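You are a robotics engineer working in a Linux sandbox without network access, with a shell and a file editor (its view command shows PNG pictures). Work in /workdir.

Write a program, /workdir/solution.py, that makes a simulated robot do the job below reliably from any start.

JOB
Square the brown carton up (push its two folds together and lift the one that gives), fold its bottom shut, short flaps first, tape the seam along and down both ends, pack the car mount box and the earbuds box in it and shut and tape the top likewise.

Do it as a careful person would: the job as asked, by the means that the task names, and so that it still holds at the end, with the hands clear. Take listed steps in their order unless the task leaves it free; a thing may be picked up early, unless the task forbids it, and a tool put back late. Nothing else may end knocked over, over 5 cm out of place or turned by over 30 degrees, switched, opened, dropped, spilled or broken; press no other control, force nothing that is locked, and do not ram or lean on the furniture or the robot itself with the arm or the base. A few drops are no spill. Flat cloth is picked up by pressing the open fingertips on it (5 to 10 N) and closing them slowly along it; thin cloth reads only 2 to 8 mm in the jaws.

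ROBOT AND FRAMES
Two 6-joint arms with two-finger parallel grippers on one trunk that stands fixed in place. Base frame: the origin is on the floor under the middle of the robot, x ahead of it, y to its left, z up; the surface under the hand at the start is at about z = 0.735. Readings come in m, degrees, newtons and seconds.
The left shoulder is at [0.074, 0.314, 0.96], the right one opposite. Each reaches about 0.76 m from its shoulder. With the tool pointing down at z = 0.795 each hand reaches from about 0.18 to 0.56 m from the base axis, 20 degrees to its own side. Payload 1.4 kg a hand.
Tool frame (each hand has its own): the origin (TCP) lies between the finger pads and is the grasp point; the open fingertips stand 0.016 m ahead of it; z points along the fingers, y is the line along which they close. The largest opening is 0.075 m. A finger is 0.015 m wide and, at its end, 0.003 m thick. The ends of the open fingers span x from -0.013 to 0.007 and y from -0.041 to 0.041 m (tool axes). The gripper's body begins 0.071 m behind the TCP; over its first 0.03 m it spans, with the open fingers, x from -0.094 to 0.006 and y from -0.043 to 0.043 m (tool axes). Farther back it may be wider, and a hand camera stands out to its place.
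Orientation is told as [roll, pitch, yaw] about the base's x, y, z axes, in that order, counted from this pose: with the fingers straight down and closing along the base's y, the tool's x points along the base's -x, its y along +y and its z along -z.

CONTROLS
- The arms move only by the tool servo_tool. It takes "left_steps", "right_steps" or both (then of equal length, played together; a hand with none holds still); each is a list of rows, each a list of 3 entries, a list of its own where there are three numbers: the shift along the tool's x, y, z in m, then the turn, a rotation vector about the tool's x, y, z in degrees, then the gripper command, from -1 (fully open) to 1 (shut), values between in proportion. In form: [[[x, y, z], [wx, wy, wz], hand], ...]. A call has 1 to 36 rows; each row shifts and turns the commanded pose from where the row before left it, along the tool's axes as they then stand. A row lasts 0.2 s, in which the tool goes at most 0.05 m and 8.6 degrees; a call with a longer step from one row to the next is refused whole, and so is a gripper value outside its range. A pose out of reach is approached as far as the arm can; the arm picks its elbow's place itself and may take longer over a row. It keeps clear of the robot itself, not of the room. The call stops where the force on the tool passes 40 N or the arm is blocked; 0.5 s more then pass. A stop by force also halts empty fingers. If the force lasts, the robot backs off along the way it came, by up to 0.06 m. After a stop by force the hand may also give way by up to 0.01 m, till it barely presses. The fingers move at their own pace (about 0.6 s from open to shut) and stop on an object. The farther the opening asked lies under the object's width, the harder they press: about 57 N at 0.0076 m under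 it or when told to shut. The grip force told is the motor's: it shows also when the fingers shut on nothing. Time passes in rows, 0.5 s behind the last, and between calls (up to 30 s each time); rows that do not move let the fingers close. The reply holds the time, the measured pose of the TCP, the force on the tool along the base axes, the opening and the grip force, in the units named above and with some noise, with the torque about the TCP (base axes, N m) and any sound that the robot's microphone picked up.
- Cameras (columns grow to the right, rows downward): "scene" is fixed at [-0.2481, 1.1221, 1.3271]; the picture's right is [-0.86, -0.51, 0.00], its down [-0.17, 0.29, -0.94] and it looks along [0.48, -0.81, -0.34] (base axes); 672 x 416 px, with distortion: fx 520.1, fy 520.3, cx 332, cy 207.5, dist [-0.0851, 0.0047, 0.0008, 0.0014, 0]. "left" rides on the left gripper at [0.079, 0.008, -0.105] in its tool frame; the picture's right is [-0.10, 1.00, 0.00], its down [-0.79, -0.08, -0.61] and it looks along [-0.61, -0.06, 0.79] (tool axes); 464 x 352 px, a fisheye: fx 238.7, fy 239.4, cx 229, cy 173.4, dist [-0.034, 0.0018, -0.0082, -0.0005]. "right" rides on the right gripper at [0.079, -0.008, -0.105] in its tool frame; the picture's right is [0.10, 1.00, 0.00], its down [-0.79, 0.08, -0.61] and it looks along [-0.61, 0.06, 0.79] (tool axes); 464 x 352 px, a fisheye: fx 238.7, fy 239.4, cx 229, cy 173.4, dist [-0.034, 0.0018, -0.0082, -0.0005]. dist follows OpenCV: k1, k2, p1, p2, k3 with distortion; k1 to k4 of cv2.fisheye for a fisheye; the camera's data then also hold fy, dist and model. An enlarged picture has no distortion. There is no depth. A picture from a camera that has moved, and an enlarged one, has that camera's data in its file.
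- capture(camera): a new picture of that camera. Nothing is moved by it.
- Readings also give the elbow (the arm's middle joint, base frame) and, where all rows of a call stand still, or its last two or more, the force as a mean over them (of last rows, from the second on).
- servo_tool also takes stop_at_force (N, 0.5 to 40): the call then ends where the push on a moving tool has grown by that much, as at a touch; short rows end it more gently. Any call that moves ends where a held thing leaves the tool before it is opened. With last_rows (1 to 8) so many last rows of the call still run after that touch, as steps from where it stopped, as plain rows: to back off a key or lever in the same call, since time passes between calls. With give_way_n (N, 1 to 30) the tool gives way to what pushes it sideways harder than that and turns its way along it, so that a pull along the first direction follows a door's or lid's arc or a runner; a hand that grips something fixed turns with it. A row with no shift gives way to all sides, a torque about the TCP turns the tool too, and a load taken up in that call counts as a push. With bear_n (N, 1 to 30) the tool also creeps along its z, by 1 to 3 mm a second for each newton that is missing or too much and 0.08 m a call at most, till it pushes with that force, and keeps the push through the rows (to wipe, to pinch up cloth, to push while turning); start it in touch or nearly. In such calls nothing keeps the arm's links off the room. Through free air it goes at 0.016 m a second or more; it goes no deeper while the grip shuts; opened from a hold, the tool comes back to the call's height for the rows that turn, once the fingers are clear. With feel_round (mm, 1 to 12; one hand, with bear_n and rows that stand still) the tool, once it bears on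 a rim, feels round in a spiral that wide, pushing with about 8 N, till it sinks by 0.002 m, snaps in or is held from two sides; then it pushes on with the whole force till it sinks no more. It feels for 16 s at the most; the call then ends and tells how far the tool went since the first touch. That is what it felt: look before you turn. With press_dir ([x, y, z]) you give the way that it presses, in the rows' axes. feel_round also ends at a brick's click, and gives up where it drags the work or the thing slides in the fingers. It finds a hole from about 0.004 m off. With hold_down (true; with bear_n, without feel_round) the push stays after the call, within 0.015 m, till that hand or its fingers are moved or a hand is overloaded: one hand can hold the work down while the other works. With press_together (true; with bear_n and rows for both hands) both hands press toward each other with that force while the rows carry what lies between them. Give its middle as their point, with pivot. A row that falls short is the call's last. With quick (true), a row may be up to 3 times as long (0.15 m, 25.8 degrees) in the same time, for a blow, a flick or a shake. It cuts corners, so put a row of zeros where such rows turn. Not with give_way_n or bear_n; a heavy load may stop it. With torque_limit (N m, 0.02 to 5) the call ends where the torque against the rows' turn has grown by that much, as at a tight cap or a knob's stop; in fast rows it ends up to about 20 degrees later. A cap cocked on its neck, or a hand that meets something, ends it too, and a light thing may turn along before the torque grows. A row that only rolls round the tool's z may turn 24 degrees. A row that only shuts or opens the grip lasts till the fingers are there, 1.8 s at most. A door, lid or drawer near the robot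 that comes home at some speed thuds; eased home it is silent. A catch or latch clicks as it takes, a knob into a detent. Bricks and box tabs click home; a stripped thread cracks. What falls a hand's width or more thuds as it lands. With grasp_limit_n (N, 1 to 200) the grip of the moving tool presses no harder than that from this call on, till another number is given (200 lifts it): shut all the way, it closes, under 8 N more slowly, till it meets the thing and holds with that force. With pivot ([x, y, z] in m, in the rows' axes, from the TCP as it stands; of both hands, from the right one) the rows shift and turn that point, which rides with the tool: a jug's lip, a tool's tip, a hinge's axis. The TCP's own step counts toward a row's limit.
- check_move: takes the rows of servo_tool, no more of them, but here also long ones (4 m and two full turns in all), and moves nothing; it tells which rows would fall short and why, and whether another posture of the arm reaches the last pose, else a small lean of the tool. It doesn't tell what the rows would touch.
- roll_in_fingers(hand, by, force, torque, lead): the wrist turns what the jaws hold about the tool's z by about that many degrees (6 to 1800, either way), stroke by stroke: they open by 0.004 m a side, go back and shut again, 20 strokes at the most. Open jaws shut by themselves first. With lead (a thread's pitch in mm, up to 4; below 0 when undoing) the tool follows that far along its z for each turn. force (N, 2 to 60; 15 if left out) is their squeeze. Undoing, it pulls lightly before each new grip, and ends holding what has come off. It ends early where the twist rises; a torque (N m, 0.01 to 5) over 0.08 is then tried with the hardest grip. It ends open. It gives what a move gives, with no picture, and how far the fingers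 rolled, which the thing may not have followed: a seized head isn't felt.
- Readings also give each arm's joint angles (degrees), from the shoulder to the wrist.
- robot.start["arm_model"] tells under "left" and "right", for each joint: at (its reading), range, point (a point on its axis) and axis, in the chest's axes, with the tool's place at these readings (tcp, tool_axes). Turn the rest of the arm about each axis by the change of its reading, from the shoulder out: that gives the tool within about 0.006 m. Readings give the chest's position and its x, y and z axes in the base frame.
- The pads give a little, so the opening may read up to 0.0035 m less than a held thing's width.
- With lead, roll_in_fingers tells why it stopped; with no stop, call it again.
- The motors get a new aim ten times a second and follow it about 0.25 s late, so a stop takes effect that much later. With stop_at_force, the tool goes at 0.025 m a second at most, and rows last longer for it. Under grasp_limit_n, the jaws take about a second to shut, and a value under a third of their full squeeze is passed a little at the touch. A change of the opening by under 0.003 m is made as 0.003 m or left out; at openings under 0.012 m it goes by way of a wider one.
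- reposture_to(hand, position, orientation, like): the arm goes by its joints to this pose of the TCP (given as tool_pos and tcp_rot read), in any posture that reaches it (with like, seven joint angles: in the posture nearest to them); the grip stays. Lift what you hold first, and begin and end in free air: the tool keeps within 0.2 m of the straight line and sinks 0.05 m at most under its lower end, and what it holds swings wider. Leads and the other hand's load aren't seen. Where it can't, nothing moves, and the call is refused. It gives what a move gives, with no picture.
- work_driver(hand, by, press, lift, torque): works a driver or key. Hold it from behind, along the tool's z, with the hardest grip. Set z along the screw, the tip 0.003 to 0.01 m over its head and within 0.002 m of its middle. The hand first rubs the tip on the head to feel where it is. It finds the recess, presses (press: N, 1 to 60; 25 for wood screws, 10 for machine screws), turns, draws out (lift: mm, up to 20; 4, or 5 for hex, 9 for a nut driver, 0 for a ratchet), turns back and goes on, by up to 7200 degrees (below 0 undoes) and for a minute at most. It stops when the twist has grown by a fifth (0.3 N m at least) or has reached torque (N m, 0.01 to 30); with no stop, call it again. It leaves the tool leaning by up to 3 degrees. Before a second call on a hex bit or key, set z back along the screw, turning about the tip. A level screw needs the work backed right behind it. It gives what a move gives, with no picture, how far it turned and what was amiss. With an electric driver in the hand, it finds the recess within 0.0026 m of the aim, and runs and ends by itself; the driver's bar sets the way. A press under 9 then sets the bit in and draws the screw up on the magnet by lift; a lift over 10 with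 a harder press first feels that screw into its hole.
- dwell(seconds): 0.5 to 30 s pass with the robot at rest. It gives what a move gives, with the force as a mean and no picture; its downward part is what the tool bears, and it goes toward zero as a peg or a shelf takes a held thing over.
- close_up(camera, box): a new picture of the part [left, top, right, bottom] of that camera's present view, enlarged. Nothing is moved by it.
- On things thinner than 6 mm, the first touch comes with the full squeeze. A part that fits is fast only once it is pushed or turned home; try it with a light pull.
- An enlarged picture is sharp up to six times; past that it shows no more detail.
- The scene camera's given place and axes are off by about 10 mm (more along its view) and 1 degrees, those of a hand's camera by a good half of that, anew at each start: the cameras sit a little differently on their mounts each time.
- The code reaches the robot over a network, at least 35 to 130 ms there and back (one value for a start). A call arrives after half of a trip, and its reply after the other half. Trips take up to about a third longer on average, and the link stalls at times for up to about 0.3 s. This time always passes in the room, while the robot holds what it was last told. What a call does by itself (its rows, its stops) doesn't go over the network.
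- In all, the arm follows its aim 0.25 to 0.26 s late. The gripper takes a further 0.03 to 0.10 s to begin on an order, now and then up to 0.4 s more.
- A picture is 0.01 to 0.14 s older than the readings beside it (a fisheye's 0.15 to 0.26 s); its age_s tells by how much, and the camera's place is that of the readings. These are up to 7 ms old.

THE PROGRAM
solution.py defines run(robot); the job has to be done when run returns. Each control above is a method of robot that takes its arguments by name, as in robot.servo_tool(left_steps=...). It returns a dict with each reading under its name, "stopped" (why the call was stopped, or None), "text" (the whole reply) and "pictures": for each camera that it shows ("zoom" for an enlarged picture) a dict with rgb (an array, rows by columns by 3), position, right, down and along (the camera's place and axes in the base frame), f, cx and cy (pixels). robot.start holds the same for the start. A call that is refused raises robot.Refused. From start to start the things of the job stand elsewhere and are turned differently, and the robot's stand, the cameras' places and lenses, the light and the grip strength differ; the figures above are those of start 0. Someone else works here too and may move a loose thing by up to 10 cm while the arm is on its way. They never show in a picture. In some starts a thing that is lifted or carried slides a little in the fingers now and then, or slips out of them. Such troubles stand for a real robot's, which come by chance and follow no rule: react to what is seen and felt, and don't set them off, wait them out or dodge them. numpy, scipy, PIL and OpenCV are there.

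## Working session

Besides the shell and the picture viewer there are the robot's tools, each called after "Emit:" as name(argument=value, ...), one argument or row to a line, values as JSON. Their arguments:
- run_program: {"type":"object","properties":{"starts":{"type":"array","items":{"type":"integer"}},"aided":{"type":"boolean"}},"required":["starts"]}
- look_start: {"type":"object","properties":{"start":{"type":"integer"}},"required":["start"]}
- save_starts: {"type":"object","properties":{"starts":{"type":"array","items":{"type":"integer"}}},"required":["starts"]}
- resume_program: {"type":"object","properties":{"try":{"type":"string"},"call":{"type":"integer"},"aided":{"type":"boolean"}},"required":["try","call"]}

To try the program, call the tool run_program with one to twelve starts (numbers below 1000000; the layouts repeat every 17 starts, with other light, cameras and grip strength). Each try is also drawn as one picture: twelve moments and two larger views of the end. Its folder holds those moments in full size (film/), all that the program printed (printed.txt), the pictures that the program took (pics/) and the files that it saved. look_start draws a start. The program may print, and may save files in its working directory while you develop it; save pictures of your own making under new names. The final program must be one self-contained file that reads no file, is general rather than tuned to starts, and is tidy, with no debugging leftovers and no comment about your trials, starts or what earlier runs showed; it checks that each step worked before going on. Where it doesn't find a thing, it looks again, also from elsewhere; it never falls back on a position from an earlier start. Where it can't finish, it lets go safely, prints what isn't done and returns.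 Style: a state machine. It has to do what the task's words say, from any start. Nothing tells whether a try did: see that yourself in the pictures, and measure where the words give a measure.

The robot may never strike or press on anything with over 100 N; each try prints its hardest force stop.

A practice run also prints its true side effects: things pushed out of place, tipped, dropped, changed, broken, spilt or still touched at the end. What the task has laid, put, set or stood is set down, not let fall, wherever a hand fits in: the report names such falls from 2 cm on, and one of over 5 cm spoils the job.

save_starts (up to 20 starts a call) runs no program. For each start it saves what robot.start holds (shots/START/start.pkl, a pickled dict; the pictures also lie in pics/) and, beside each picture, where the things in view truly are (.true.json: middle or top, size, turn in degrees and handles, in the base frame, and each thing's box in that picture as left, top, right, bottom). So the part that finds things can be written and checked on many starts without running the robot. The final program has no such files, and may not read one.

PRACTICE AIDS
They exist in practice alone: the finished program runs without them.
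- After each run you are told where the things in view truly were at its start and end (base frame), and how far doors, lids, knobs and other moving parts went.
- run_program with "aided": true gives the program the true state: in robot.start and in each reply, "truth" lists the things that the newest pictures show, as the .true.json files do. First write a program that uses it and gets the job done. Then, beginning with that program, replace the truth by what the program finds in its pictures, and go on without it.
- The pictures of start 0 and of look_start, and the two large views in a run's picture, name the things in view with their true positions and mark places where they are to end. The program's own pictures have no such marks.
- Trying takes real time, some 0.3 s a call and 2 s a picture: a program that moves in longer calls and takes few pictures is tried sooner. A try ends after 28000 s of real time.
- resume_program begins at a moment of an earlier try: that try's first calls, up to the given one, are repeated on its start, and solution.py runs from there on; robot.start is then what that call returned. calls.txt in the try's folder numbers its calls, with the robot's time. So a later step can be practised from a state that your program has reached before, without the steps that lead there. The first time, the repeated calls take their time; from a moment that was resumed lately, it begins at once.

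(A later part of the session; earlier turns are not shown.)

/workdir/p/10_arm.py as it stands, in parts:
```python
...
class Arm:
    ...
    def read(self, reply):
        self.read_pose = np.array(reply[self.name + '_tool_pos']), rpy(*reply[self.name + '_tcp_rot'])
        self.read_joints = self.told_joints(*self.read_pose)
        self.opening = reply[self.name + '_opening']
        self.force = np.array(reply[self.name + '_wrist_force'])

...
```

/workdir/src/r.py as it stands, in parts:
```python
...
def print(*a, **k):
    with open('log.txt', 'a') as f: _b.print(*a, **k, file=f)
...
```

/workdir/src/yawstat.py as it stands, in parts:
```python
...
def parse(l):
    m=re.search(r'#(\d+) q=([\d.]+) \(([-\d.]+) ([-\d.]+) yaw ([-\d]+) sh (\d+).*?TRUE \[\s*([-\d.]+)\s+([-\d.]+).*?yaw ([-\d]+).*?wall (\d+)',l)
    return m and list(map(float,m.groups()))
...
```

```bash
cd /workdir && cat p/20_see.py
```

```text
# ---------------------------------------------------------------- models of things

BOARD_TOP = .741
LENGTH, WIDTH, HEIGHT, FLAP, CARD = .22, .15, .101, .076, .0036

# A box's print is given from one long side to the middle, in cells of 4 mm, from dark (0) to light (9).
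Box = namedtuple('Box', 'size weight colour print')
BOXES = {'car mount box': Box(vec(.105, .055, .048), 1.5, (.394, .364),
                              ('1110000000000111242123979', '1221000000000000243123747', '1441000165000000153113758',
                               '2431024587443010043113879', '1341048888886161032112646', '1441048888887671262112868')),
         'earbuds box': Box(vec(.075, .054, .032), .6, (.475, .16),
                            ('777777777777677999', '777777777777567888', '756763477777567888',
                             '756730067777557899', '756740012367667878', '756776666677557888'))}

# A thing is a list of blocks; `axes` holds a block's axes as columns, `half` its half sizes.
Block = namedtuple('Block', 'centre axes half colour')

# Shares of red and of blue in each colour, in light in which the board is grey.
COLOURS = {'card': (.418, .243), 'red': (.592, .188), 'tape': (.505, .161),
           'board': (1 / 3, 1 / 3), 'table': (1 / 3, 1 / 3)}


def board_blocks(x, y, yaw):
    return [Block(vec(x, y, BOARD_TOP - .003), turn(UP * yaw), vec(.23, .49, .003), 'board')]


def carton_blocks(centre, axes, shear=90.0, near=(0, 0, 0, 0), far=(0, 0, 0, 0)):
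    """Walls and flaps. The axes run along the long walls, from the far opening to the near one,
    and across; near and far are the flaps' folds at the two openings, a long flap first."""
    along, mouth, across = axes.T
    side = WIDTH * (along * cos(shear) + across * sin(shear))
    corners = [centre + along * LENGTH * a + side * b for a, b in ((-.5, -.5), (.5, -.5), (.5, .5), (-.5, .5))]
    openings = (mouth, near), (-mouth, far)
    blocks = [Block(centre + end * HEIGHT / 2, axes, vec(LENGTH / 2 + CARD, CARD / 2, WIDTH / 2 + CARD), 'card')
              for end, folds in openings if folds[0] == 90]     # shut flaps look like one lid
    for k in range(4):
        a, b = corners[k], corners[(k + 1) % 4]
        run, half = unit(b - a), norm(b - a) / 2
        out = cross(mouth, run)
        middle = (a + b + out * CARD) / 2
        high, low = (HEIGHT / 2 - .004 * (k % 2 and folds[0] < 90) for _, folds in openings)
        blocks.append(Block(middle + mouth * (high - low) / 2, np.stack([run, mouth, out], 1),
                            vec(half, (high + low) / 2, CARD / 2), 'card'))
        for (end, folds), hinge in zip(openings, (high, low)):
            way = end * cos(folds[k]) - out * sin(folds[k])
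            if folds[0] < 90:
                blocks.append(Block(middle + end * hinge + way * FLAP / 2, np.stack([run, way, cross(run, way)], 1),
                                    vec(half - .003, FLAP / 2, CARD / 2), 'card'))
    return blocks


def flat_blocks(x, y, yaw):
    return carton_blocks(vec(x, y, BOARD_TOP + .0062), turn(UP * yaw), 2.0)


def box_blocks(box, foot, axes):
    return [Block(foot + axes[:, 2] * box.size[2] / 2, axes, box.size / 2, box.colour)]


def disc_blocks(centre, axes, radius, half, colour):
    size = vec(radius * .99, radius * .265, half)
    return [Block(centre, axes @ turn(UP * angle), size, colour) for angle in range(0, 180, 30)]


def gun_blocks(handle, axes):
    """The axes run from the handle to the nose, toward the roll, and up when the gun lies as it should.
    What it lies on is left out."""
    roll = handle + axes @ vec(.1205, .024, 0)
    blocks = [Block(handle, axes, half, 'red') for half in vec((.063, .0115, .011), (.063, .008, .0145))]
    blocks += disc_blocks(roll, axes, .0525, .024, 'tape')
    if axes[2, 2] > -.5:
        blocks += disc_blocks(roll + axes[:, 2] * .024, axes, .037, .001, 'red')
    if axes[2, 2] < .5:
        blocks += disc_blocks(roll - axes[:, 2] * .024, axes, .037, .001, 'red')
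        blocks.append(Block(handle + axes @ vec(.104, .009, -.028), axes, vec(.06, .03, .001), 'table'))
    return blocks


def stacked(blocks):
    return [np.array(part) for part in list(zip(*blocks))[:3]]


def first_hit(blocks, eye, rays):
    """For each ray the block that it meets first (-1: none), that block's face and the distance."""
    centres, axes, halves = stacked(blocks)
    start = np.einsum('bi,bij->bj', eye - centres, axes)
    ways = np.einsum('ni,bij->nbj', rays, axes) + 1e-12
    one, two = (-halves - start) / ways, (halves - start) / ways
    entries = np.minimum(one, two)
    entry = entries.max(2)
    entry[(entry > np.maximum(one, two).min(2)) | (entry < 0)] = np.inf
    rows, block = np.arange(len(rays)), entry.argmin(1)
    face, depth = entries[rows, block].argmax(1), entry[rows, block]
    return np.where(np.isfinite(depth), block, -1), axes[block, :, face], depth


def edge_points(blocks, spacing):
    """Points on the blocks' edges: the block, the place in its half sizes and the edge's axis."""
    owners, places, runs = [], [], []
    for index, block in enumerate(blocks):
        for axis in range(3):
            count = int(2 * block.half[axis] / (spacing * (2 if block.colour == 'board' else 1)))
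            for signs in itertools.product((-1, 1), repeat=2) if count > 1 else ():
                place = np.tile(np.insert(vec(*signs), axis, 0), (count, 1))
                place[:, axis] = (np.arange(count) + .5) / count * 2 - 1
                places.append(place)
                owners += [index] * count
                runs += [axis] * count
    return np.array(owners), np.concatenate(places), np.array(runs)


def placed(blocks, owners, places):
    centres, axes, halves = stacked(blocks)
    return centres[owners] + np.einsum('nij,nj->ni', axes[owners], places * halves[owners])


# ---------------------------------------------------------------- pictures

class View:
    """A fisheye picture and its camera: `eye`, `axes` (right, down, along) and the lens's `zoom`."""

    def __init__(self, picture):
        self.lens = picture
        self.eye, self.zoom = np.array(picture['position']), 1.0
        self.axes = frame(picture['along'], x=np.array(picture['right']))
        self.rgb = cv2.GaussianBlur(picture['rgb'].astype(np.float32), (0, 0), .7) + 4
        self.uncover()
        self.balance(np.ones(3))

    def uncover(self):
        rows, columns = np.indices(self.rgb.shape[:2])
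        self.hidden = np.uint8(np.hypot(columns - self.lens['cx'], rows - self.lens['cy']) > self.lens['f'])

    def balance(self, grey):
        rgb = self.rgb / (grey / grey.mean()).astype(np.float32)
        total = rgb.sum(2)
        self.features = np.dstack([rgb[..., 0] / total, rgb[..., 2] / total, np.log(total)])

    def project(self, points, pose=None):
        eye, axes, zoom = pose or (self.eye, self.axes, self.zoom)
        x, y, z = ((np.atleast_2d(points) - eye) @ axes).T
        radius = np.hypot(x, y) + 1e-12
        angle = np.minimum(np.arctan2(radius, z), 1.3)
        scale = zoom * angle * np.polyval([*self.lens['dist'][::-1], 1], angle ** 2) / radius
        return np.stack([self.lens['cx'] + self.lens['f'] * x * scale,
                         self.lens['cy'] + self.lens['fy'] * y * scale], 1)

    def hide(self, points, margin=4):
        """Marks the outline of a part of the robot as not to be trusted."""
        points = points[(points - self.eye) @ self.axes[:, 2] > .01]
        if len(points) > 2:
            hull = cv2.convexHull(self.project(points).round().astype(np.int32))
            cv2.fillConvexPoly(self.hidden, hull, 1)
            cv2.polylines(self.hidden, [hull], True, 1, 2 * margin)

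    def covered(self, blocks):
        """The mask of the trusted pixels in which these blocks show."""
        mask = np.zeros_like(self.hidden)
        for block in blocks:
            corners = block.centre + grid(ZERO, (1, 1, 1), (1, 1, 1)) * block.half @ block.axes.T
            cv2.fillConvexPoly(mask, cv2.convexHull(self.project(corners).round().astype(np.int32)), 1)
        return mask > self.hidden

    def pattern(self, mask):
        """The masked pixels, each against those around it, which glare and shade leave much the same."""
        weight = np.float32(mask)

        def around(values, size):
            return cv2.GaussianBlur(values * weight, (0, 0), size) / (cv2.GaussianBlur(weight, (0, 0), size) + 1e-6)

        detail = np.dstack([(around(self.features[..., k], 1) - around(self.features[..., k], 8)) / grain
                            for k, grain in enumerate((.01, .01, .03))])
        return unit((detail / np.sqrt(around((detail ** 2).sum(2), 8) + 1)[..., None])[mask].ravel())

    def sample(self, pixels):
        """The features at these pixels, and whether they can be trusted."""
        x, y = np.float32(pixels[..., 0]), np.float32(pixels[..., 1])
        hidden = cv2.remap(self.hidden, x, y, cv2.INTER_NEAREST, borderValue=1)
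        return cv2.remap(self.features, x, y, cv2.INTER_LINEAR, borderMode=cv2.BORDER_REPLICATE), hidden == 0

    def look_at(self, points):
        """As sample, for an array of rows of points in space."""
        flat = points.reshape(-1, 3)
        pixels = np.where(((flat - self.eye) @ self.axes[:, 2])[:, None] > 0, self.project(flat), -9)
        return self.sample(pixels.reshape(*points.shape[:2], 2))

    def edges(self, blocks, reach, spacing=.008, inner=True):
        """Looks up to `reach` pixels across each visible edge of the blocks for it in the picture."""
        owners, places, runs = edge_points(blocks, spacing)
        points = placed(blocks, owners, places)
        rays = points - self.eye
        depth = np.linalg.norm(rays, axis=1)
        aside = np.cross(rays, stacked(blocks)[1][owners, :, runs])
        aside *= (.8 * depth / self.lens['f'] / (np.linalg.norm(aside, axis=1) + 1e-9))[:, None]
        a, face_a, depth_a = first_hit(blocks, self.eye, rays - aside)
        b, face_b, depth_b = first_hit(blocks, self.eye, rays + aside)
        names = np.array([block.colour for block in blocks] + ['table'])
        tints = np.array([COLOURS[name] for name in names])
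        change = tints[b] - tints[a]
        contrast = np.linalg.norm(change, axis=1)
        rim = (names[a] == 'board') * 1.0 * (b < 0) - (names[b] == 'board') * 1.0 * (a < 0)
        crease = inner & (names[a] == 'card') & (names[b] == 'card') & (abs((face_a * face_b).sum(1)) < .8)
        own = ((a == owners) & (abs(depth_a - 1) < .03)) | ((b == owners) & (abs(depth_b - 1) < .03))
        front = np.minimum(depth_a, depth_b) > .97
        keep = own & front & ((contrast > .03) | (rim != 0) | crease) & (rays @ self.axes[:, 2] > .25 * depth)
        if not keep.any():
            return None
        weights = np.c_[change / (contrast ** 2 + 1e-9)[:, None], rim / .4 + crease / .5][keep]
        points, runs = points[keep], stacked(blocks)[1][owners, :, runs][keep]
        pixels = self.project(points)
        normals = (self.project(points + runs * 1e-3) - pixels) @ [[0, 1], [-1, 0]]
        normals *= np.sign(((self.project(points + aside[keep]) - pixels) * normals).sum(1))[:, None]
        normals /= np.linalg.norm(normals, axis=1)[:, None] + 1e-12
        steps = np.arange(-reach - 2, reach + 3)
        features, trusted = self.sample(pixels[:, None] + normals[:, None] * steps[:, None])
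        profile = np.einsum('nsk,nk->ns', features, weights)
        rise = profile[:, 3:] + profile[:, 2:-1] - profile[:, 1:-2] - profile[:, :-3]
        rise = np.where(crease[keep, None], abs(rise), rise) / 1.4
        rise *= trusted[:, 3:] & trusted[:, :-3]
        middle = steps[1:-2] + .5
        best = (np.minimum(rise, 1 + rise / 20) * (1 - .4 * (middle / (reach + 1)) ** 2))[:, 1:-1].argmax(1) + 1
        rows = np.arange(len(best))
        low, top, high = rise[rows, best - 1], rise[rows, best], rise[rows, best + 1]
        shift = middle[best] + np.clip((high - low) / (2 * np.maximum(2 * top - low - high, 1e-6)), -1, 1)
        seen = trusted[:, reach + 2]
        return Edges(owners[keep][seen], places[keep][seen], normals[seen],
                     (pixels + normals * shift[:, None])[seen], np.clip(top * 2.5 - .4, 0, 1)[seen], shift[seen])


Edges = namedtuple('Edges', 'owners places normals found strength shift')


def linear(function, x, units):
    """A function's value at x, and its slopes per unit of each number."""
    value = function(x)
    return value, np.array([function(x + step) - value for step in np.diag(units / 100)]).T * 100


def fit(views, build, poses, guess, spread, reaches, start=None, extra=lambda x: [], **options):
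    """The numbers x for which the blocks build(x), seen from poses(x), lie best on the views' edges.
    `spread` tells how far off each number of the guess may be; extra(x) are other misses, in their
    own spreads. Also gives the last edges found."""
    guess, spread = np.array(guess, float), np.array(spread, float)
    x = np.array(guess if start is None else start)
    for reach in reaches:
        blocks, found = build(x), []
        for view, pose in zip(views, poses(x)):
            view.eye, view.axes, view.zoom = pose
            found.append(view.edges(blocks, reach, **options))

        def misses(x):
            blocks = build(x)
            return np.concatenate([[]] + [
                ((view.project(placed(blocks, e.owners, e.places), pose) - e.found) * e.normals).sum(1)
                for view, pose, e in zip(views, poses(x), found) if e])

        def doubts(x):
            return np.r_[(x - guess) / spread, extra(x)]

        strength = np.concatenate([[]] + [e.strength for e in found if e])
        (miss, slopes), (doubt, leanings) = linear(misses, x, spread), linear(doubts, x, spread)
        step = np.zeros(len(x))
        for scale in np.geomspace(max(reach / 1.5, .8), max(reach / 8, .6), 6):
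            weight = strength / (1 + ((miss + slopes @ step) / scale) ** 2) ** 2 / max(reach, 3) ** 2
            step = -np.linalg.solve(slopes.T * weight @ slopes + leanings.T @ leanings,
                                    slopes.T * weight @ miss + leanings.T @ doubt)
        x += step * spread
    return x, found


def likeness(features, colours):
    """How near the features are to these colours; the strong red may be paled by a glint."""
    tint, wanted = features[..., :2] - 1 / 3, np.array(colours) - 1 / 3
    full = np.linalg.norm(wanted, axis=-1) + 1e-9
    share = np.clip((tint * wanted).sum(-1) / full ** 2, np.where(full > .27, .4, 1), 1)
    return np.exp(-((tint - share[..., None] * wanted) ** 2).sum(-1) / np.clip(.7 * full, .03, .045) ** 2)


def moved(points, places):
    """The points for each of the places (x, y, yaw) of the thing that they belong to."""
    x, y, z = points.T
    c, s = cos(places[:, 2:]), sin(places[:, 2:])
    return np.stack([places[:, :1] + c * x - s * y, places[:, 1:2] + s * x + c * y, z + 0 * c], -1)


def grid(middle, spans, steps):
    axes = [m + np.arange(-span, span + step / 2, step) for m, span, step in zip(middle, spans, steps)]
    return np.stack(np.meshgrid(*axes), -1).reshape(-1, len(axes))


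def coloured(views, blocks, places):
    """How well the pictures show the blocks' colours with the thing at each of these places."""
    owners, spots, _ = edge_points(blocks, max(block.half.max() for block in blocks) / 3)
    points, tints = placed(blocks, owners, spots * .85), np.array([COLOURS[block.colour] for block in blocks])
    bare = (tints[first_hit(blocks, UP * 9, points - UP * 9)[0]] == tints[owners]).all(1)
    chosen = np.nonzero(bare)[0][np.linspace(0, bare.sum() - 1, 70).astype(int)]
    points, colours, scores = points[chosen], tints[owners[chosen]], []
    for some in np.array_split(places, len(places) // 5000 + 1):
        seen = [view.look_at(moved(points, some)) for view in views]
        scores.append(sum(((likeness(features, colours) - .3) * trusted).mean(1) for features, trusted in seen))
    return np.concatenate(scores) / len(views) / .7


def find_print(view, box, places, foot):
    """The place (x, y, yaw), at or near one of those given, where the view shows the print of a box
    with its foot at this height best, and how well."""
    light = np.float32([list(map(int, row)) for row in box.print + box.print[::-1]])
    cells = grid(UP * (foot + box.size[2]), np.r_[light.shape[::-1], 1] * .002 - .002, [.004] * 3)
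    around = np.float32(np.exp(-((cells[:, None] - cells) ** 2).sum(2) / 2 / .008 ** 2))
    around /= around.sum(0)

    def scores(places):
        features, trusted = view.look_at(moved(cells, places))

        def detail(values, grain):
            """Each cell against those around it, which glare and shade leave much the same."""
            values = (values - (values * trusted) @ around / (trusted @ around + 1e-6)) * trusted
            return values / np.sqrt(values ** 2 @ around + grain ** 2)

        seen, wanted = detail(features[..., 2], .045), detail(light.ravel(), .55)
        match = (seen * wanted).mean(1) / np.sqrt(np.maximum((seen ** 2).mean(1), .3) * (wanted ** 2).mean(1) + 1e-6)
        tint = (likeness(features, box.colour) * trusted).mean(1)
        return match * np.minimum(1, tint / .15) * np.minimum(1, trusted.mean(1) / .7)

    rough, found = np.concatenate([scores(some) for some in np.array_split(places, len(places) // 500 + 1)]), []
    for _ in range(4):
        place = places[rough.argmax()]
        rough[(abs(places - place) < (.009, .009, 20)).all(1)] = -1
        for step in vec((.0015, .0015, 3), (.0005, .0005, 1)):
            near = grid(place, step * 2, step)
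            score = scores(near)
            place = near[score.argmax()]
        found.append((place, score.max()))
    return max(found, key=lambda match: match[1])


def visible(views, points, blocks):
    """The features of the points, as often as a view shows them past the blocks."""
    seen = []
    for view in views:
        (features,), (trusted,) = view.look_at(points[None])
        seen.append(features[trusted & (first_hit(blocks, view.eye, points - view.eye)[2] > .99)])
    return np.concatenate(seen)


def support(found, slack=2.5):
    """The share of the edges in view that the pictures show where they should be, and the weight
    of that evidence."""
    shown = np.concatenate([[]] + [(e.strength > .3) & (abs(e.shift) < slack) for e in found if e])
    return shown.sum() / (len(shown) + 8), (shown - .4).sum()
```

```bash
cd /workdir && cat p/30_eyes.py
```

```text
# ---------------------------------------------------------------- the hand cameras

FINGER = vec((-.008, 0, .016), (.006, 0, .016), (-.008, .003, .016), (.006, .003, .016), (-.014, 0, .011),
             (-.088, 0, -.057), (.006, 0, -.07), (.006, .031, -.058), (-.088, .029, -.057), (-.04, .017, -.012))
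TIP_MARKS = vec((.0037, -.0398, .015), (.0037, .0398, .015))   # the open tips as the camera sees them
PALM = grid((-.044, 0, -.079), (.052, .07, .021), (.013, .014, .042))
BALL = vec(*(unit(v) for v in itertools.product((-1, 0, 1), repeat=3) if any(v)))

Match = namedtuple('Match', 'weight share x')


class Eyes:
    """Takes pictures with the hand cameras and learns from them how the arms truly stand."""

    def __init__(self, body):
        self.body = body
        self.told, self.mount, self.grey = {}, {}, {}
        for arm in body.arms:
            view, (p, R) = View(body.robot.start['pictures'][arm.name]), arm.read_pose
            self.told[arm] = self.mount[arm] = R.T @ (view.eye - p), R.T @ view.axes, 1.0
            self.grey[arm] = np.ones(3)

    def take(self, arm):
        view = View(self.body.note(self.body.robot.capture(camera=arm.name))['pictures'][arm.name])
        place, axes, _ = self.told[arm]
        tool = view.axes @ axes.T
        view.arm, view.joints = arm, {other: other.read_joints for other in self.body.arms}
        view.joints[arm] = arm.told_joints(view.eye - tool @ place, tool)
        view.openings = {other: other.opening for other in self.body.arms}
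        return self.place(view)

    def place(self, view):
        """Gives a view the camera's true pose and colours, and hides the robot in it."""
        view.eye, view.axes, view.zoom = self.camera(
            view, view.arm.offset, view.arm.shift, self.mount[view.arm])
        view.balance(self.grey[view.arm])
        view.uncover()
        view.hidden[262:] = 1
        for arm, q in view.joints.items():
            p, R, joints, _ = arm.chain(q + arm.offset)
            for side in (-1, 1):
                view.hide(p + ((FINGER + Y * view.openings[arm] / 2) * vec(1, side, 1)) @ R.T)
            view.hide(p + PALM @ R.T)
            if arm is not view.arm:
                view.hide(p + np.r_[BALL * .03 + vec(.087, 0, -.116), BALL * .04 + vec(-.044, 0, -.12)] @ R.T)
                for a, b in zip(joints, [*joints[1:], p + R @ vec(-.044, 0, -.1)]):
                    view.hide(np.r_[a + BALL * .055, b + BALL * .055])
        return view

    @staticmethod
    def camera(view, offset, shift, mount):
        p, R = view.arm.fk(view.joints[view.arm] + offset)
        return p - view.arm.shift + shift + R @ mount[0], R @ mount[1], mount[2]

    def learn_grey(self, views):
        """The colour that the board has in each camera."""
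        points = grid((.45, -.2, BOARD_TOP), (.13, .36, 0), (.02, .02, 1))[None]
        for arm in self.body.arms:
            self.grey[arm] = np.ones(3)
            seen = [self.place(view).look_at(points) for view in views if view.arm is arm]
            red, blue = np.concatenate([features[trusted][:, :2] for features, trusted in seen]).T
            plain = red - blue < np.percentile(red - blue, 20) + .04
            red, blue = np.median(red[plain]), np.median(blue[plain])
            self.grey[arm] = vec(red, 1 - red - blue, blue)

    def find_tips(self, views):
        """The pixels of the two open fingertips, which stay dark while the rest changes."""
        light, tips = np.median([view.rgb.sum(2) for view in views], 0), []
        for x, y in views[0].project(TIP_MARKS, self.told[views[0].arm]).round().astype(int):
            patch = cv2.resize(light[y - 32:y + 32, x - 32:x + 32], None, fx=4, fy=4)
            parts = ndimage.label(patch < (np.percentile(patch, 3) + np.median(patch)) / 2)[0]
            rows, columns = np.nonzero(parts == np.bincount(parts[-1], parts[-1] > 0).argmax())
            top = rows < rows.min() + 24
            tips.append(vec(columns[top].mean(), rows[top].mean()) / 4 - .375 + (x - 32, y - 32))
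        return np.array(tips)

    def calibrate(self, views):
        """Fits the arms' errors and the places of carton and board to views of those two.
        Gives the two places and the share of their edges that the poorest views show."""
        own = {arm: [view for view in views if view.arm is arm] for arm in self.body.arms}
        tips = {arm: self.find_tips(own[arm]) for arm in own}
        self.learn_grey(views)
        views = [self.place(view) for view in views]
        places = grid((.44, -.15, -50), (.2, .26, 85), (.02, .02, 10))
        flat = places[coloured(views, flat_blocks(0, 0, 0), places).argmax()]

        def errors(x):
            return {arm: (e[:6], e[6:9], (eye + axes @ e[9:12], axes @ turn(e[12:15]), .992 + e[15]))
                    for (arm, (eye, axes, _)), e in zip(self.told.items(), x[:32].reshape(2, 16))}

        def tip_misses(x):
            return np.ravel([own[arm][0].project(TIP_MARKS, mount) - tips[arm]
                             for arm, (_, _, mount) in errors(x).items()]) / .6

        def poses(x):
            known = errors(x)
            return [self.camera(view, *known[view.arm]) for view in views]

        def build(x):
            return flat_blocks(*x[32:35]) + (board_blocks(*x[35:]) if len(x) > 35 else [])

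        def adopt(x):
            for arm, (offset, shift, mount) in errors(x).items():
                arm.calibrate(offset, shift)
                self.mount[arm] = mount
            for view in views:
                self.place(view)

        spread = np.r_[[.5, .5, .5, 3, 3, 3, .012, .012, .012, .004, .004, .008, .6, .6, .6, .007] * 2,
                       .1, .1, 20]
        guess = np.r_[np.zeros(32), flat]
        x = fit(views, build, poses, guess, spread, (34, 26, 20, 14, 10, 6, 4),
                extra=tip_misses, inner=False)[0]
        adopt(x)
        board = self.find_board(views)
        x, found = fit(views, build, poses, np.r_[guess, board], np.r_[spread, .1, .1, 20], (10, 7, 5, 3, 3),
                       start=np.r_[x, board], extra=tip_misses, inner=False)
        adopt(x)
        quality = np.percentile([support([e])[0] for e in found], 20)
        return self.oriented(views, x[32:35]), x[35:], quality

    @staticmethod
    def find_board(views):
        """The board is darker than the table all round its rim."""
        along = np.linspace(-.9, .9, 12)
        rim = np.concatenate([np.roll(np.c_[along, 0 * along + side], k, 1) for side in (-1, 1) for k in (0, 1)])
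        places, score = grid((.46, -.2, 0), (.15, .22, 2), (.008, .008, 2)), 0
        for view in views:
            (inner, seen), (outer, seen_too) = (
                view.look_at(moved(np.c_[rim * (vec(.23, .49) + out), 0 * rim[:, 0] + BOARD_TOP], places))
                for out in (-.009, .009))
            plain = likeness(inner, COLOURS['board']) * likeness(outer, COLOURS['table']) * seen * seen_too
            score += (np.clip(outer[..., 2] - inner[..., 2], -.1, .25) * plain).sum(1)
        return places[score.argmax()]

    @staticmethod
    def oriented(views, flat):
        """The flat carton's place with the yaw that puts its short upper wall where the slots say."""
        lines = grid((-.035, 0, BOARD_TOP + .011), (.012, .115, 0), (.002, .01, 1))
        lines = lines[abs(lines[:, 1]) > .06]
        places, dark = np.array([flat, flat + vec(0, 0, 180)]), 0
        for view in views:
            features, trusted = view.look_at(moved(lines, places))
            light, seen = features[..., 2].reshape(2, -1, 13), trusted.reshape(2, -1, 13).all(2)
            dark += ((np.median(light, 2) - light.min(2)) * seen).sum(1)
        x, y, yaw = places[dark.argmax()]
        return vec(x, y, wrap(yaw + 90) - 90)

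    @staticmethod
    def locate_box(views, box, foot, guess, spans):
        """Finds an upright box with its foot at this height. Gives its place and how well it shows."""
        spots = grid((*guess[:2], foot + box.size[2]), (*spans[:2], 0), [.004] * 3)
        patch, best = grid(ZERO, (.02, .02, 0), [.01] * 3), (guess, 0)
        for view in views:
            features, trusted = view.look_at(patch[:, None] + spots)
            tint = (likeness(features, box.colour) * trusted).sum(0) / (trusted.sum(0) + 2)
            places = [(*spots[k, :2], yaw) for k in np.argsort(-tint)[:260] if tint[k] > .12 for yaw in range(0, 360, 12)]
            if places and best[1] < .8:
                best = max(best, find_print(view, box, np.array(places), foot), key=lambda match: match[1])
        return best

    @staticmethod
    def settle(views, build, guess, spread):
        """Fits the thing build(x, y, yaw, ...) from this guess."""
        poses = [(view.eye, view.axes, view.zoom) for view in views]
        near = max(1, .3 / min(norm(view.eye - block.centre) for view in views for block in build(*guess)))
        x, found = fit(views, lambda x: build(*x), lambda x: poses, guess, [.02, .02, 12, *spread],
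                       np.int32(vec(13, 9, 6, 4, 4) * near))
        if coloured(views, build(0, 0, 0, *x[3:]), x[None, :3])[0] <= 0:
            return Match(-np.inf, 0, x)
        return Match(*support(found, 2.5 * near)[::-1], x)

    def locate(self, views, build, guess, spread, spans):
        """Finds such a thing up to `spans` from the guess. Gives its numbers and the share of its
        edges that the views show."""
        def better(best, seed):
            return max(best, self.settle(views, build, np.r_[seed, guess[3:]], spread), key=lambda match: match.weight)

        places = grid(guess[:3], spans, (.01, .01, 10))
        score = coloured(views, build(0, 0, 0, *guess[3:]), places)
        best, seed = Match(0, 0, vec(*guess)), guess[:3]
        for count in range(40):
            best = better(best, seed)
            if best.share > (.88 if count < 12 else .55):
                break
            score[(abs(places - seed) < (.025, .025, 25)).all(1)] = -9
            seed = places[score.argmax()]
        for seed in grid(best.x[:3], *[(.015, .015, 8)] * 2):      # one edge may have been taken for the next
            if .4 < best.share < .75:
                best = better(best, seed)
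        return best.x, best.share
```

```bash
cd /workdir && ls runs/108_start38 runs/108_start38/film; python3 -c "
from PIL import Image
im=Image.open('runs/108_start38/film.png'); print(im.size)
import glob
for f in sorted(glob.glob('runs/108_start38/film/*')): print(f, Image.open(f).size if f.endswith(('png','jpg')) else '')"
```

```text
runs/108_start38:
calls.txt
film
film.png
log.txt
pics
printed.txt
shots.pkl
solution.py
states.pkl
trace.txt

runs/108_start38/film:
00_0s.png
01_33s.png
02_69s.png
03_96s.png
04_126s.png
05_229s.png
06_315s.png
07_439s.png
08_543s.png
09_675s.png
10_927s.png
11_1015s.png
(1280, 1000)
runs/108_start38/film/00_0s.png (640, 400)
runs/108_start38/film/01_33s.png (640, 400)
runs/108_start38/film/02_69s.png (640, 400)
runs/108_start38/film/03_96s.png (640, 400)
runs/108_start38/film/04_126s.png (640, 400)
runs/108_start38/film/05_229s.png (640, 400)
runs/108_start38/film/06_315s.png (640, 400)
runs/108_start38/film/07_439s.png (640, 400)
runs/108_start38/film/08_543s.png (640, 400)
runs/108_start38/film/09_675s.png (640, 400)
runs/108_start38/film/10_927s.png (640, 400)
runs/108_start38/film/11_1015s.png (640, 400)
```

View /workdir/runs/108_start38/film.png

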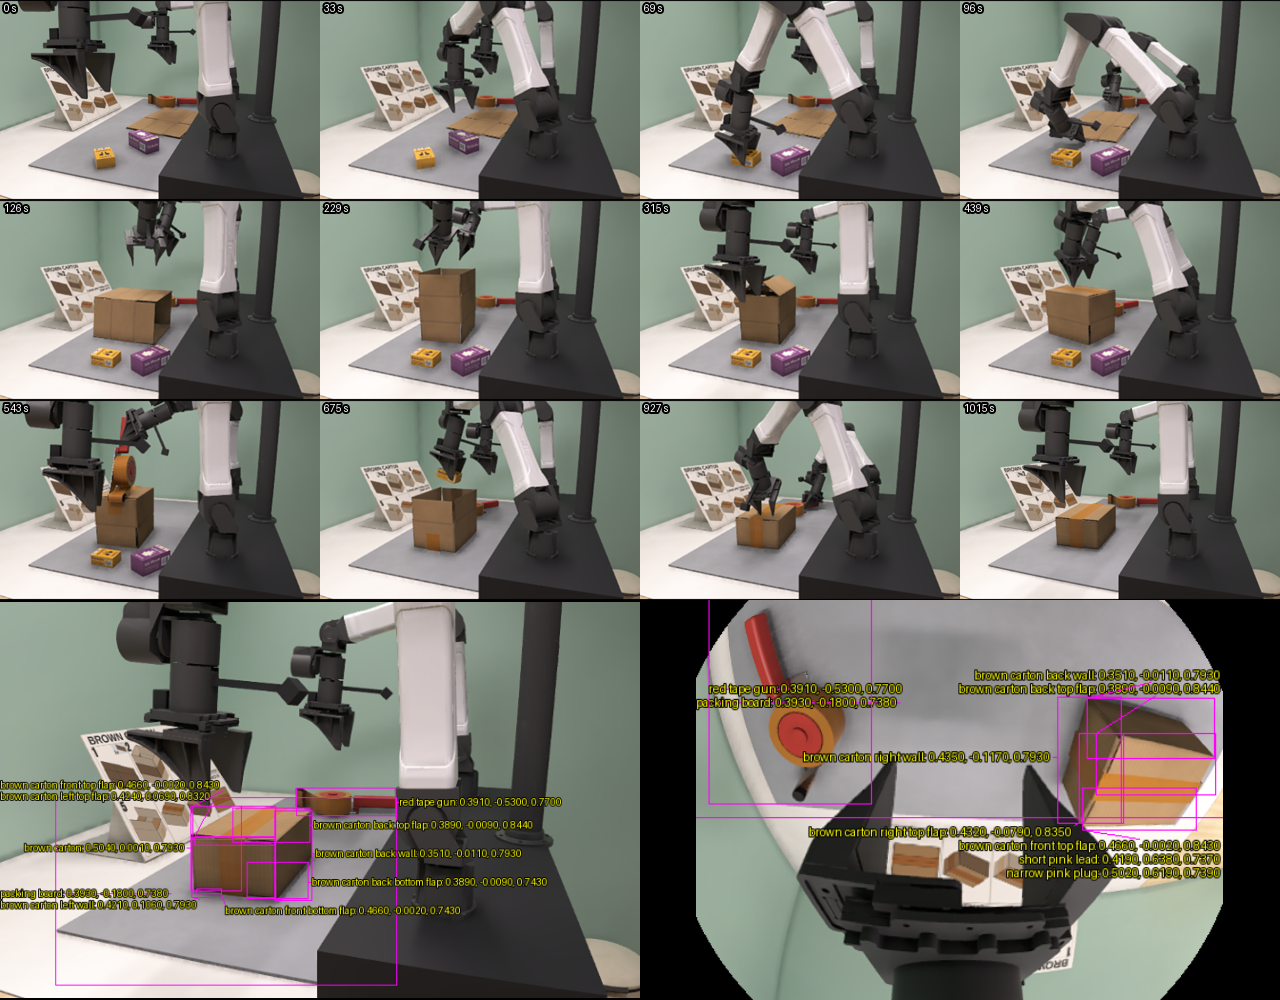

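```bash
cd /workdir; cat > src/ends.py <<'E'
import sys, glob, cv2, numpy as np
runs = sorted(d for a in sys.argv[2:] for d in glob.glob(f'/workdir/runs/{a}*'))
T = []
for d in runs:
    im = cv2.imread(sorted(glob.glob(d + '/film/*.png'))[-1])
    c = cv2.resize(im[165:325, 150:363], None, fx=2, fy=2, interpolation=cv2.INTER_CUBIC)
    cv2.putText(c, d.split('/')[-1], (4, 16), 0, .55, (0, 0, 255), 2); T.append(c)
while len(T) % 3: T.append(T[0] * 0)
cv2.imwrite(sys.argv[1], np.vstack([np.hstack(T[i:i + 3]) for i in range(0, len(T), 3)]))
E
python3 src/ends.py /tmp/ends108.png 108
```

```text
(no output)
```

View /tmp/ends108.png

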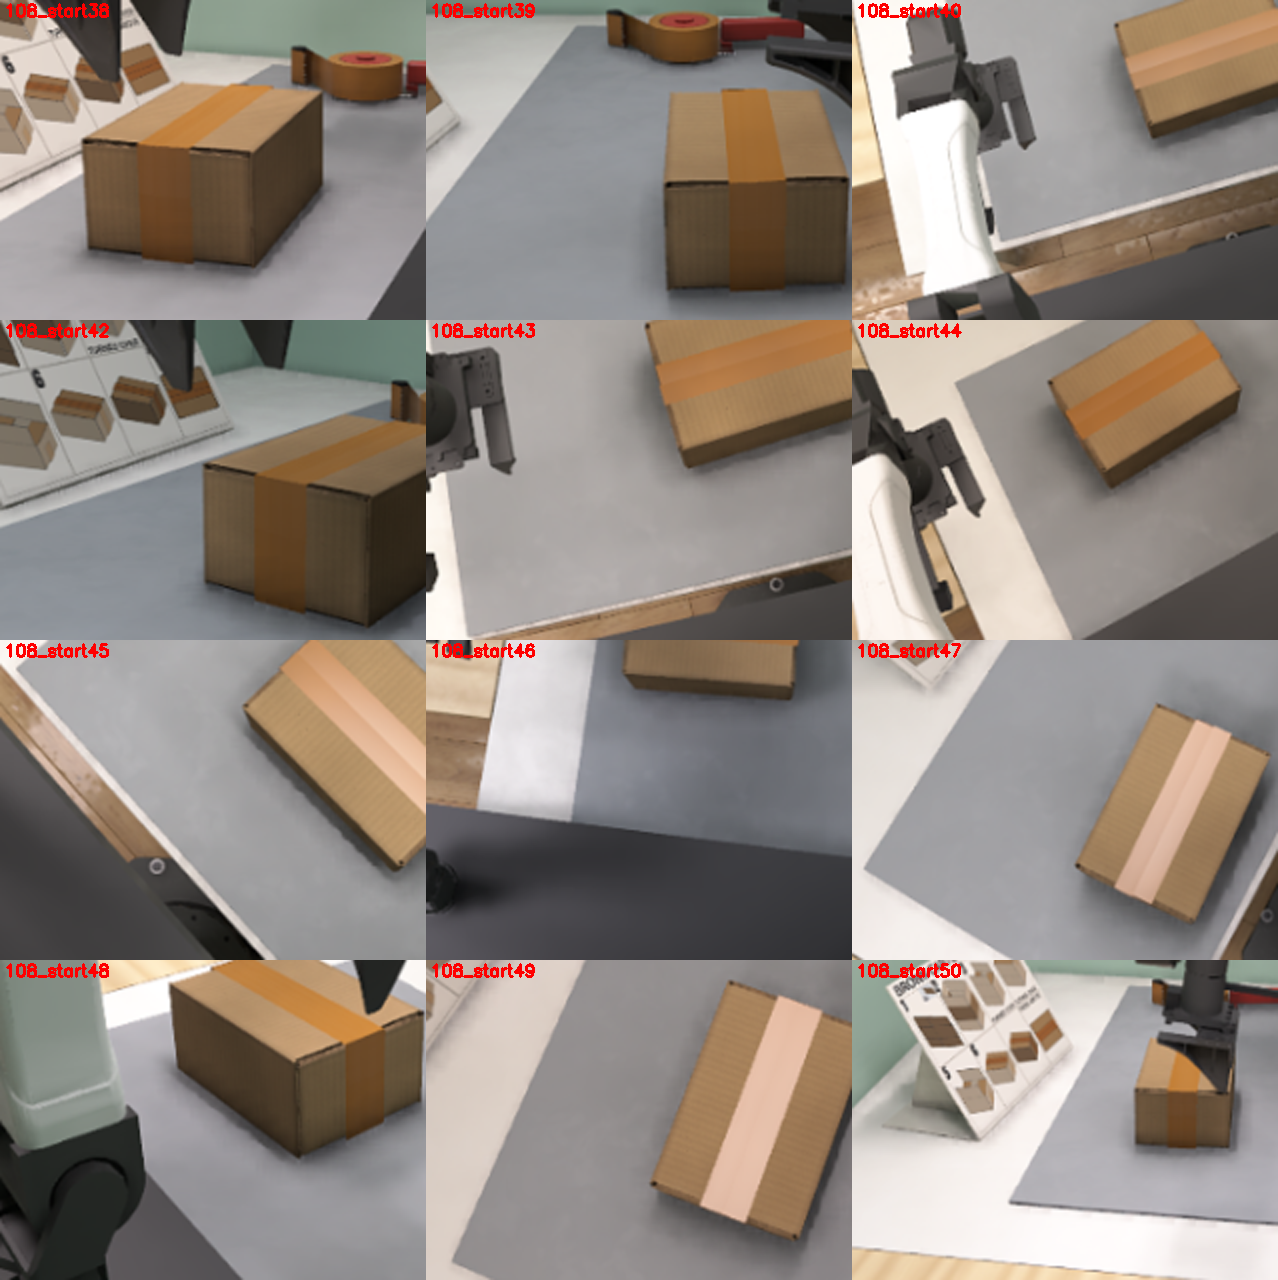

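```bash
cd /workdir && ls runs/00[2-6]*/pics/*zoom* 2>/dev/null | head -20
```

```text
runs/002_start13/pics/001_zoom.json
runs/002_start13/pics/001_zoom.png
runs/002_start13/pics/002_zoom.json
runs/002_start13/pics/002_zoom.png
runs/003_start0/pics/004_zoom.json
runs/003_start0/pics/004_zoom.png
runs/003_start0/pics/009_zoom.json
runs/003_start0/pics/009_zoom.png
runs/003_start0/pics/015_zoom.json
runs/003_start0/pics/015_zoom.png
runs/003_start0/pics/021_zoom.json
runs/003_start0/pics/021_zoom.png
runs/004_start15/pics/001_zoom.json
runs/004_start15/pics/001_zoom.png
runs/004_start15/pics/002_zoom.json
runs/004_start15/pics/002_zoom.png
runs/004_start15/pics/003_zoom.json
runs/004_start15/pics/003_zoom.png
runs/004_start16/pics/001_zoom.json
runs/004_start16/pics/001_zoom.png
```

View /workdir/runs/004_start15/pics/001_zoom.png

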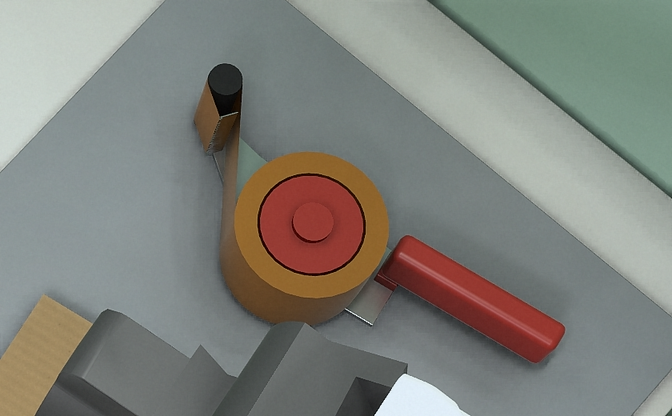

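View /workdir/runs/002_start13/pics/001_zoom.png

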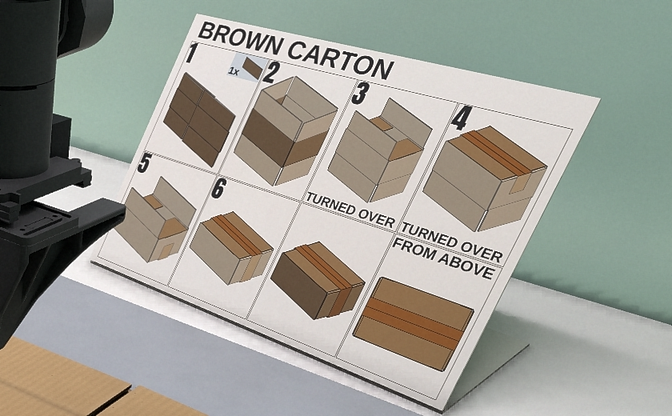

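```bash
cd /workdir && cat p/[0-9]*.py > /tmp/all.py && python3 - <<'P'
import ast, re, collections
src=open('/tmp/all.py').read(); t=ast.parse(src)
words=collections.Counter(re.findall(r'[A-Za-z_]\w*', src))
defs=set()
for n in ast.walk(t):
    if isinstance(n,(ast.FunctionDef,ast.ClassDef)): defs.add(n.name)
    if isinstance(n,ast.Name) and isinstance(n.ctx,ast.Store): defs.add(n.id)
    if isinstance(n,ast.Attribute) and isinstance(n.ctx,ast.Store): defs.add(n.attr)
    if isinstance(n,ast.arg): defs.add(n.arg)
print('once:',[d for d in defs if words[d]<2])
# unused locals / args, attributes never loaded
loads={n.attr for n in ast.walk(t) if isinstance(n,ast.Attribute) and isinstance(n.ctx,ast.Load)}
print('attr stored only:',{n.attr for n in ast.walk(t) if isinstance(n,ast.Attribute) and isinstance(n.ctx,ast.Store)}-loads)
for f in ast.walk(t):
    if isinstance(f,ast.FunctionDef):
        st={n.id for n in ast.walk(f) if isinstance(n,ast.Name) and isinstance(n.ctx,ast.Store)}|{a.arg for a in f.args.args}
        ld={n.id for n in ast.walk(f) if isinstance(n,ast.Name) and isinstance(n.ctx,ast.Load)}
        u=st-ld-{'_','self'}
        if u: print(f.name,f.lineno,u)
names={n.id for n in ast.walk(t) if isinstance(n,ast.Name) and isinstance(n.ctx,ast.Load)}
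for c in t.body:
    if isinstance(c,ast.ClassDef):
        for m in c.body:
            if isinstance(m,ast.FunctionDef) and m.name not in loads and not m.name.startswith('__') and "'%s'"%m.name not in src: print('method unused',c.name,m.name)
    if isinstance(c,ast.FunctionDef) and c.name not in names: print('func unused',c.name)
for i,l in enumerate(src.split('\n'),1):
    if len(l)>120: print(i,len(l),l.strip()[:150])
P
python3 -m pyflakes /tmp/all.py 2>&1 | head; grep -n "^# ----" -B3 -A1 /tmp/all.py | cut -c1-80 | head -60
```

```text
once: []
attr stored only: {'force'}
199 143 return Goal(p, rpy(0, -np.clip((np.hypot(x, y) - .26) * 135, 10, 43 + 100 * np.clip(p[2] - .75, 0, .07)), atan2(y, x)), grip, push, at)
884 122 places = [(*spots[k, :2], yaw) for k in np.argsort(-tint)[:260] if tint[k] > .12 for yaw in range(0, 360, 12)]
1087 121 points = grid(UP * (self.load_top() + box.size[2]), (.1, .07, 0), [.004] * 3) @ vec(carton.left, carton.away, UP)
1180 129 hold = max(holds(self.places[name]), key=lambda goal: self.ease(arm, goal) + 6 * (norm(rotvec(goal.R @ now.T)) < 45))
1405 126 ease, pitch = max((min(ease, self.box_ease(name, place, 0, pitch)), pitch) for pitch, ease in pitches.items())
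1482 121 return {left: finger(left, stop, level(push) * .8 - UP * 3, lean), right: finger(right, stop + reach, -push)}
1549 143 centre = vec(edge, carton.y if tilt < 46 else aside - short * (not shut), BOARD_TOP + lift) + turn(Y * tilt) @ vec(-depth, 0, .078)
1562 124 pinch(hang, foot, -15, .006, SHUT, short=.02), pinch(hang, foot, -15, -.018, SHUT, short=.02),
1614 125 return Goal(p, carton.leaning(arm, inward, np.interp(fold, (0, 110), (15, 10))), SHUT, -normal * moment / radius)
1627 121 self.body.move({arm: [finger(arm, fold, off=off) for fold, off in ((135, .006), (110, .01), (85, .02), (60, .04))
1643 122 p, normal = carton.on_flap(*hinge(arm), fold, np.interp(fold, (0, 36, 72, 90), (.059, .061, .052, .056)), off)
1809 134 stages, end = self.pegs(sense * min(abs(angle), room), shift, spot + UP * FLAP * (carton.near[wall] < 20), out, lever)
1810 126 choices.append((min(-2, *(arm.ease(stage[arm]) for stage in stages for arm in self.arms)), room, stages, end))
1830 129 return [stage(0, .018), *map(stage, range(9)), stage(8, .018)], Carton(*middles[-1][:2], carton.yaw + angle, *carton[3:])
1876 123 turn(-carton.left * tilt) @ frame(UP, x=carton.away * -np.sign(self.held[arm].axes[0, 0])))
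1890 133 self.body.move({arm: [Goal(level(carton.centre - carton.away * .034) + UP * height, rpy(0, -tilt, carton.yaw + 90), gap(.07))
1952 131 self.find_carton(*[known._replace(near=(0, one, 0, other)) for one, other in itertools.product((97, 50, 0), repeat=2)])
python3.13: No module named pyflakes
9-from scipy.spatial.transform import Rotation
10-
11-
12:# ---------------------------------------------------------------- geometry (
13-
--
78-    return np.stack([x, cross(z, x), z], 1)
79-
80-
81:# ---------------------------------------------------------------- the arms
82-
--
373-
374-    def wait(self, seconds):
375-        self.note(self.robot.dwell(seconds=seconds))
376:# ---------------------------------------------------------------- models of
377-
--
489-    return centres[owners] + np.einsum('nij,nj->ni', axes[owners], places * 
490-
491-
492:# ---------------------------------------------------------------- pictures
493-
--
725-    return shown.sum() / (len(shown) + 8), (shown - .4).sum()
726-
727-
728:# ---------------------------------------------------------------- the hand 
729-
--
918-        return best.x, best.share
919-
920-
921:# ---------------------------------------------------------------- what is k
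922-
--
973-        return wrap(atan2(-way @ out, way[2]) - 60) + 60
974-
975-
976:# ---------------------------------------------------------------- the job
977-
```

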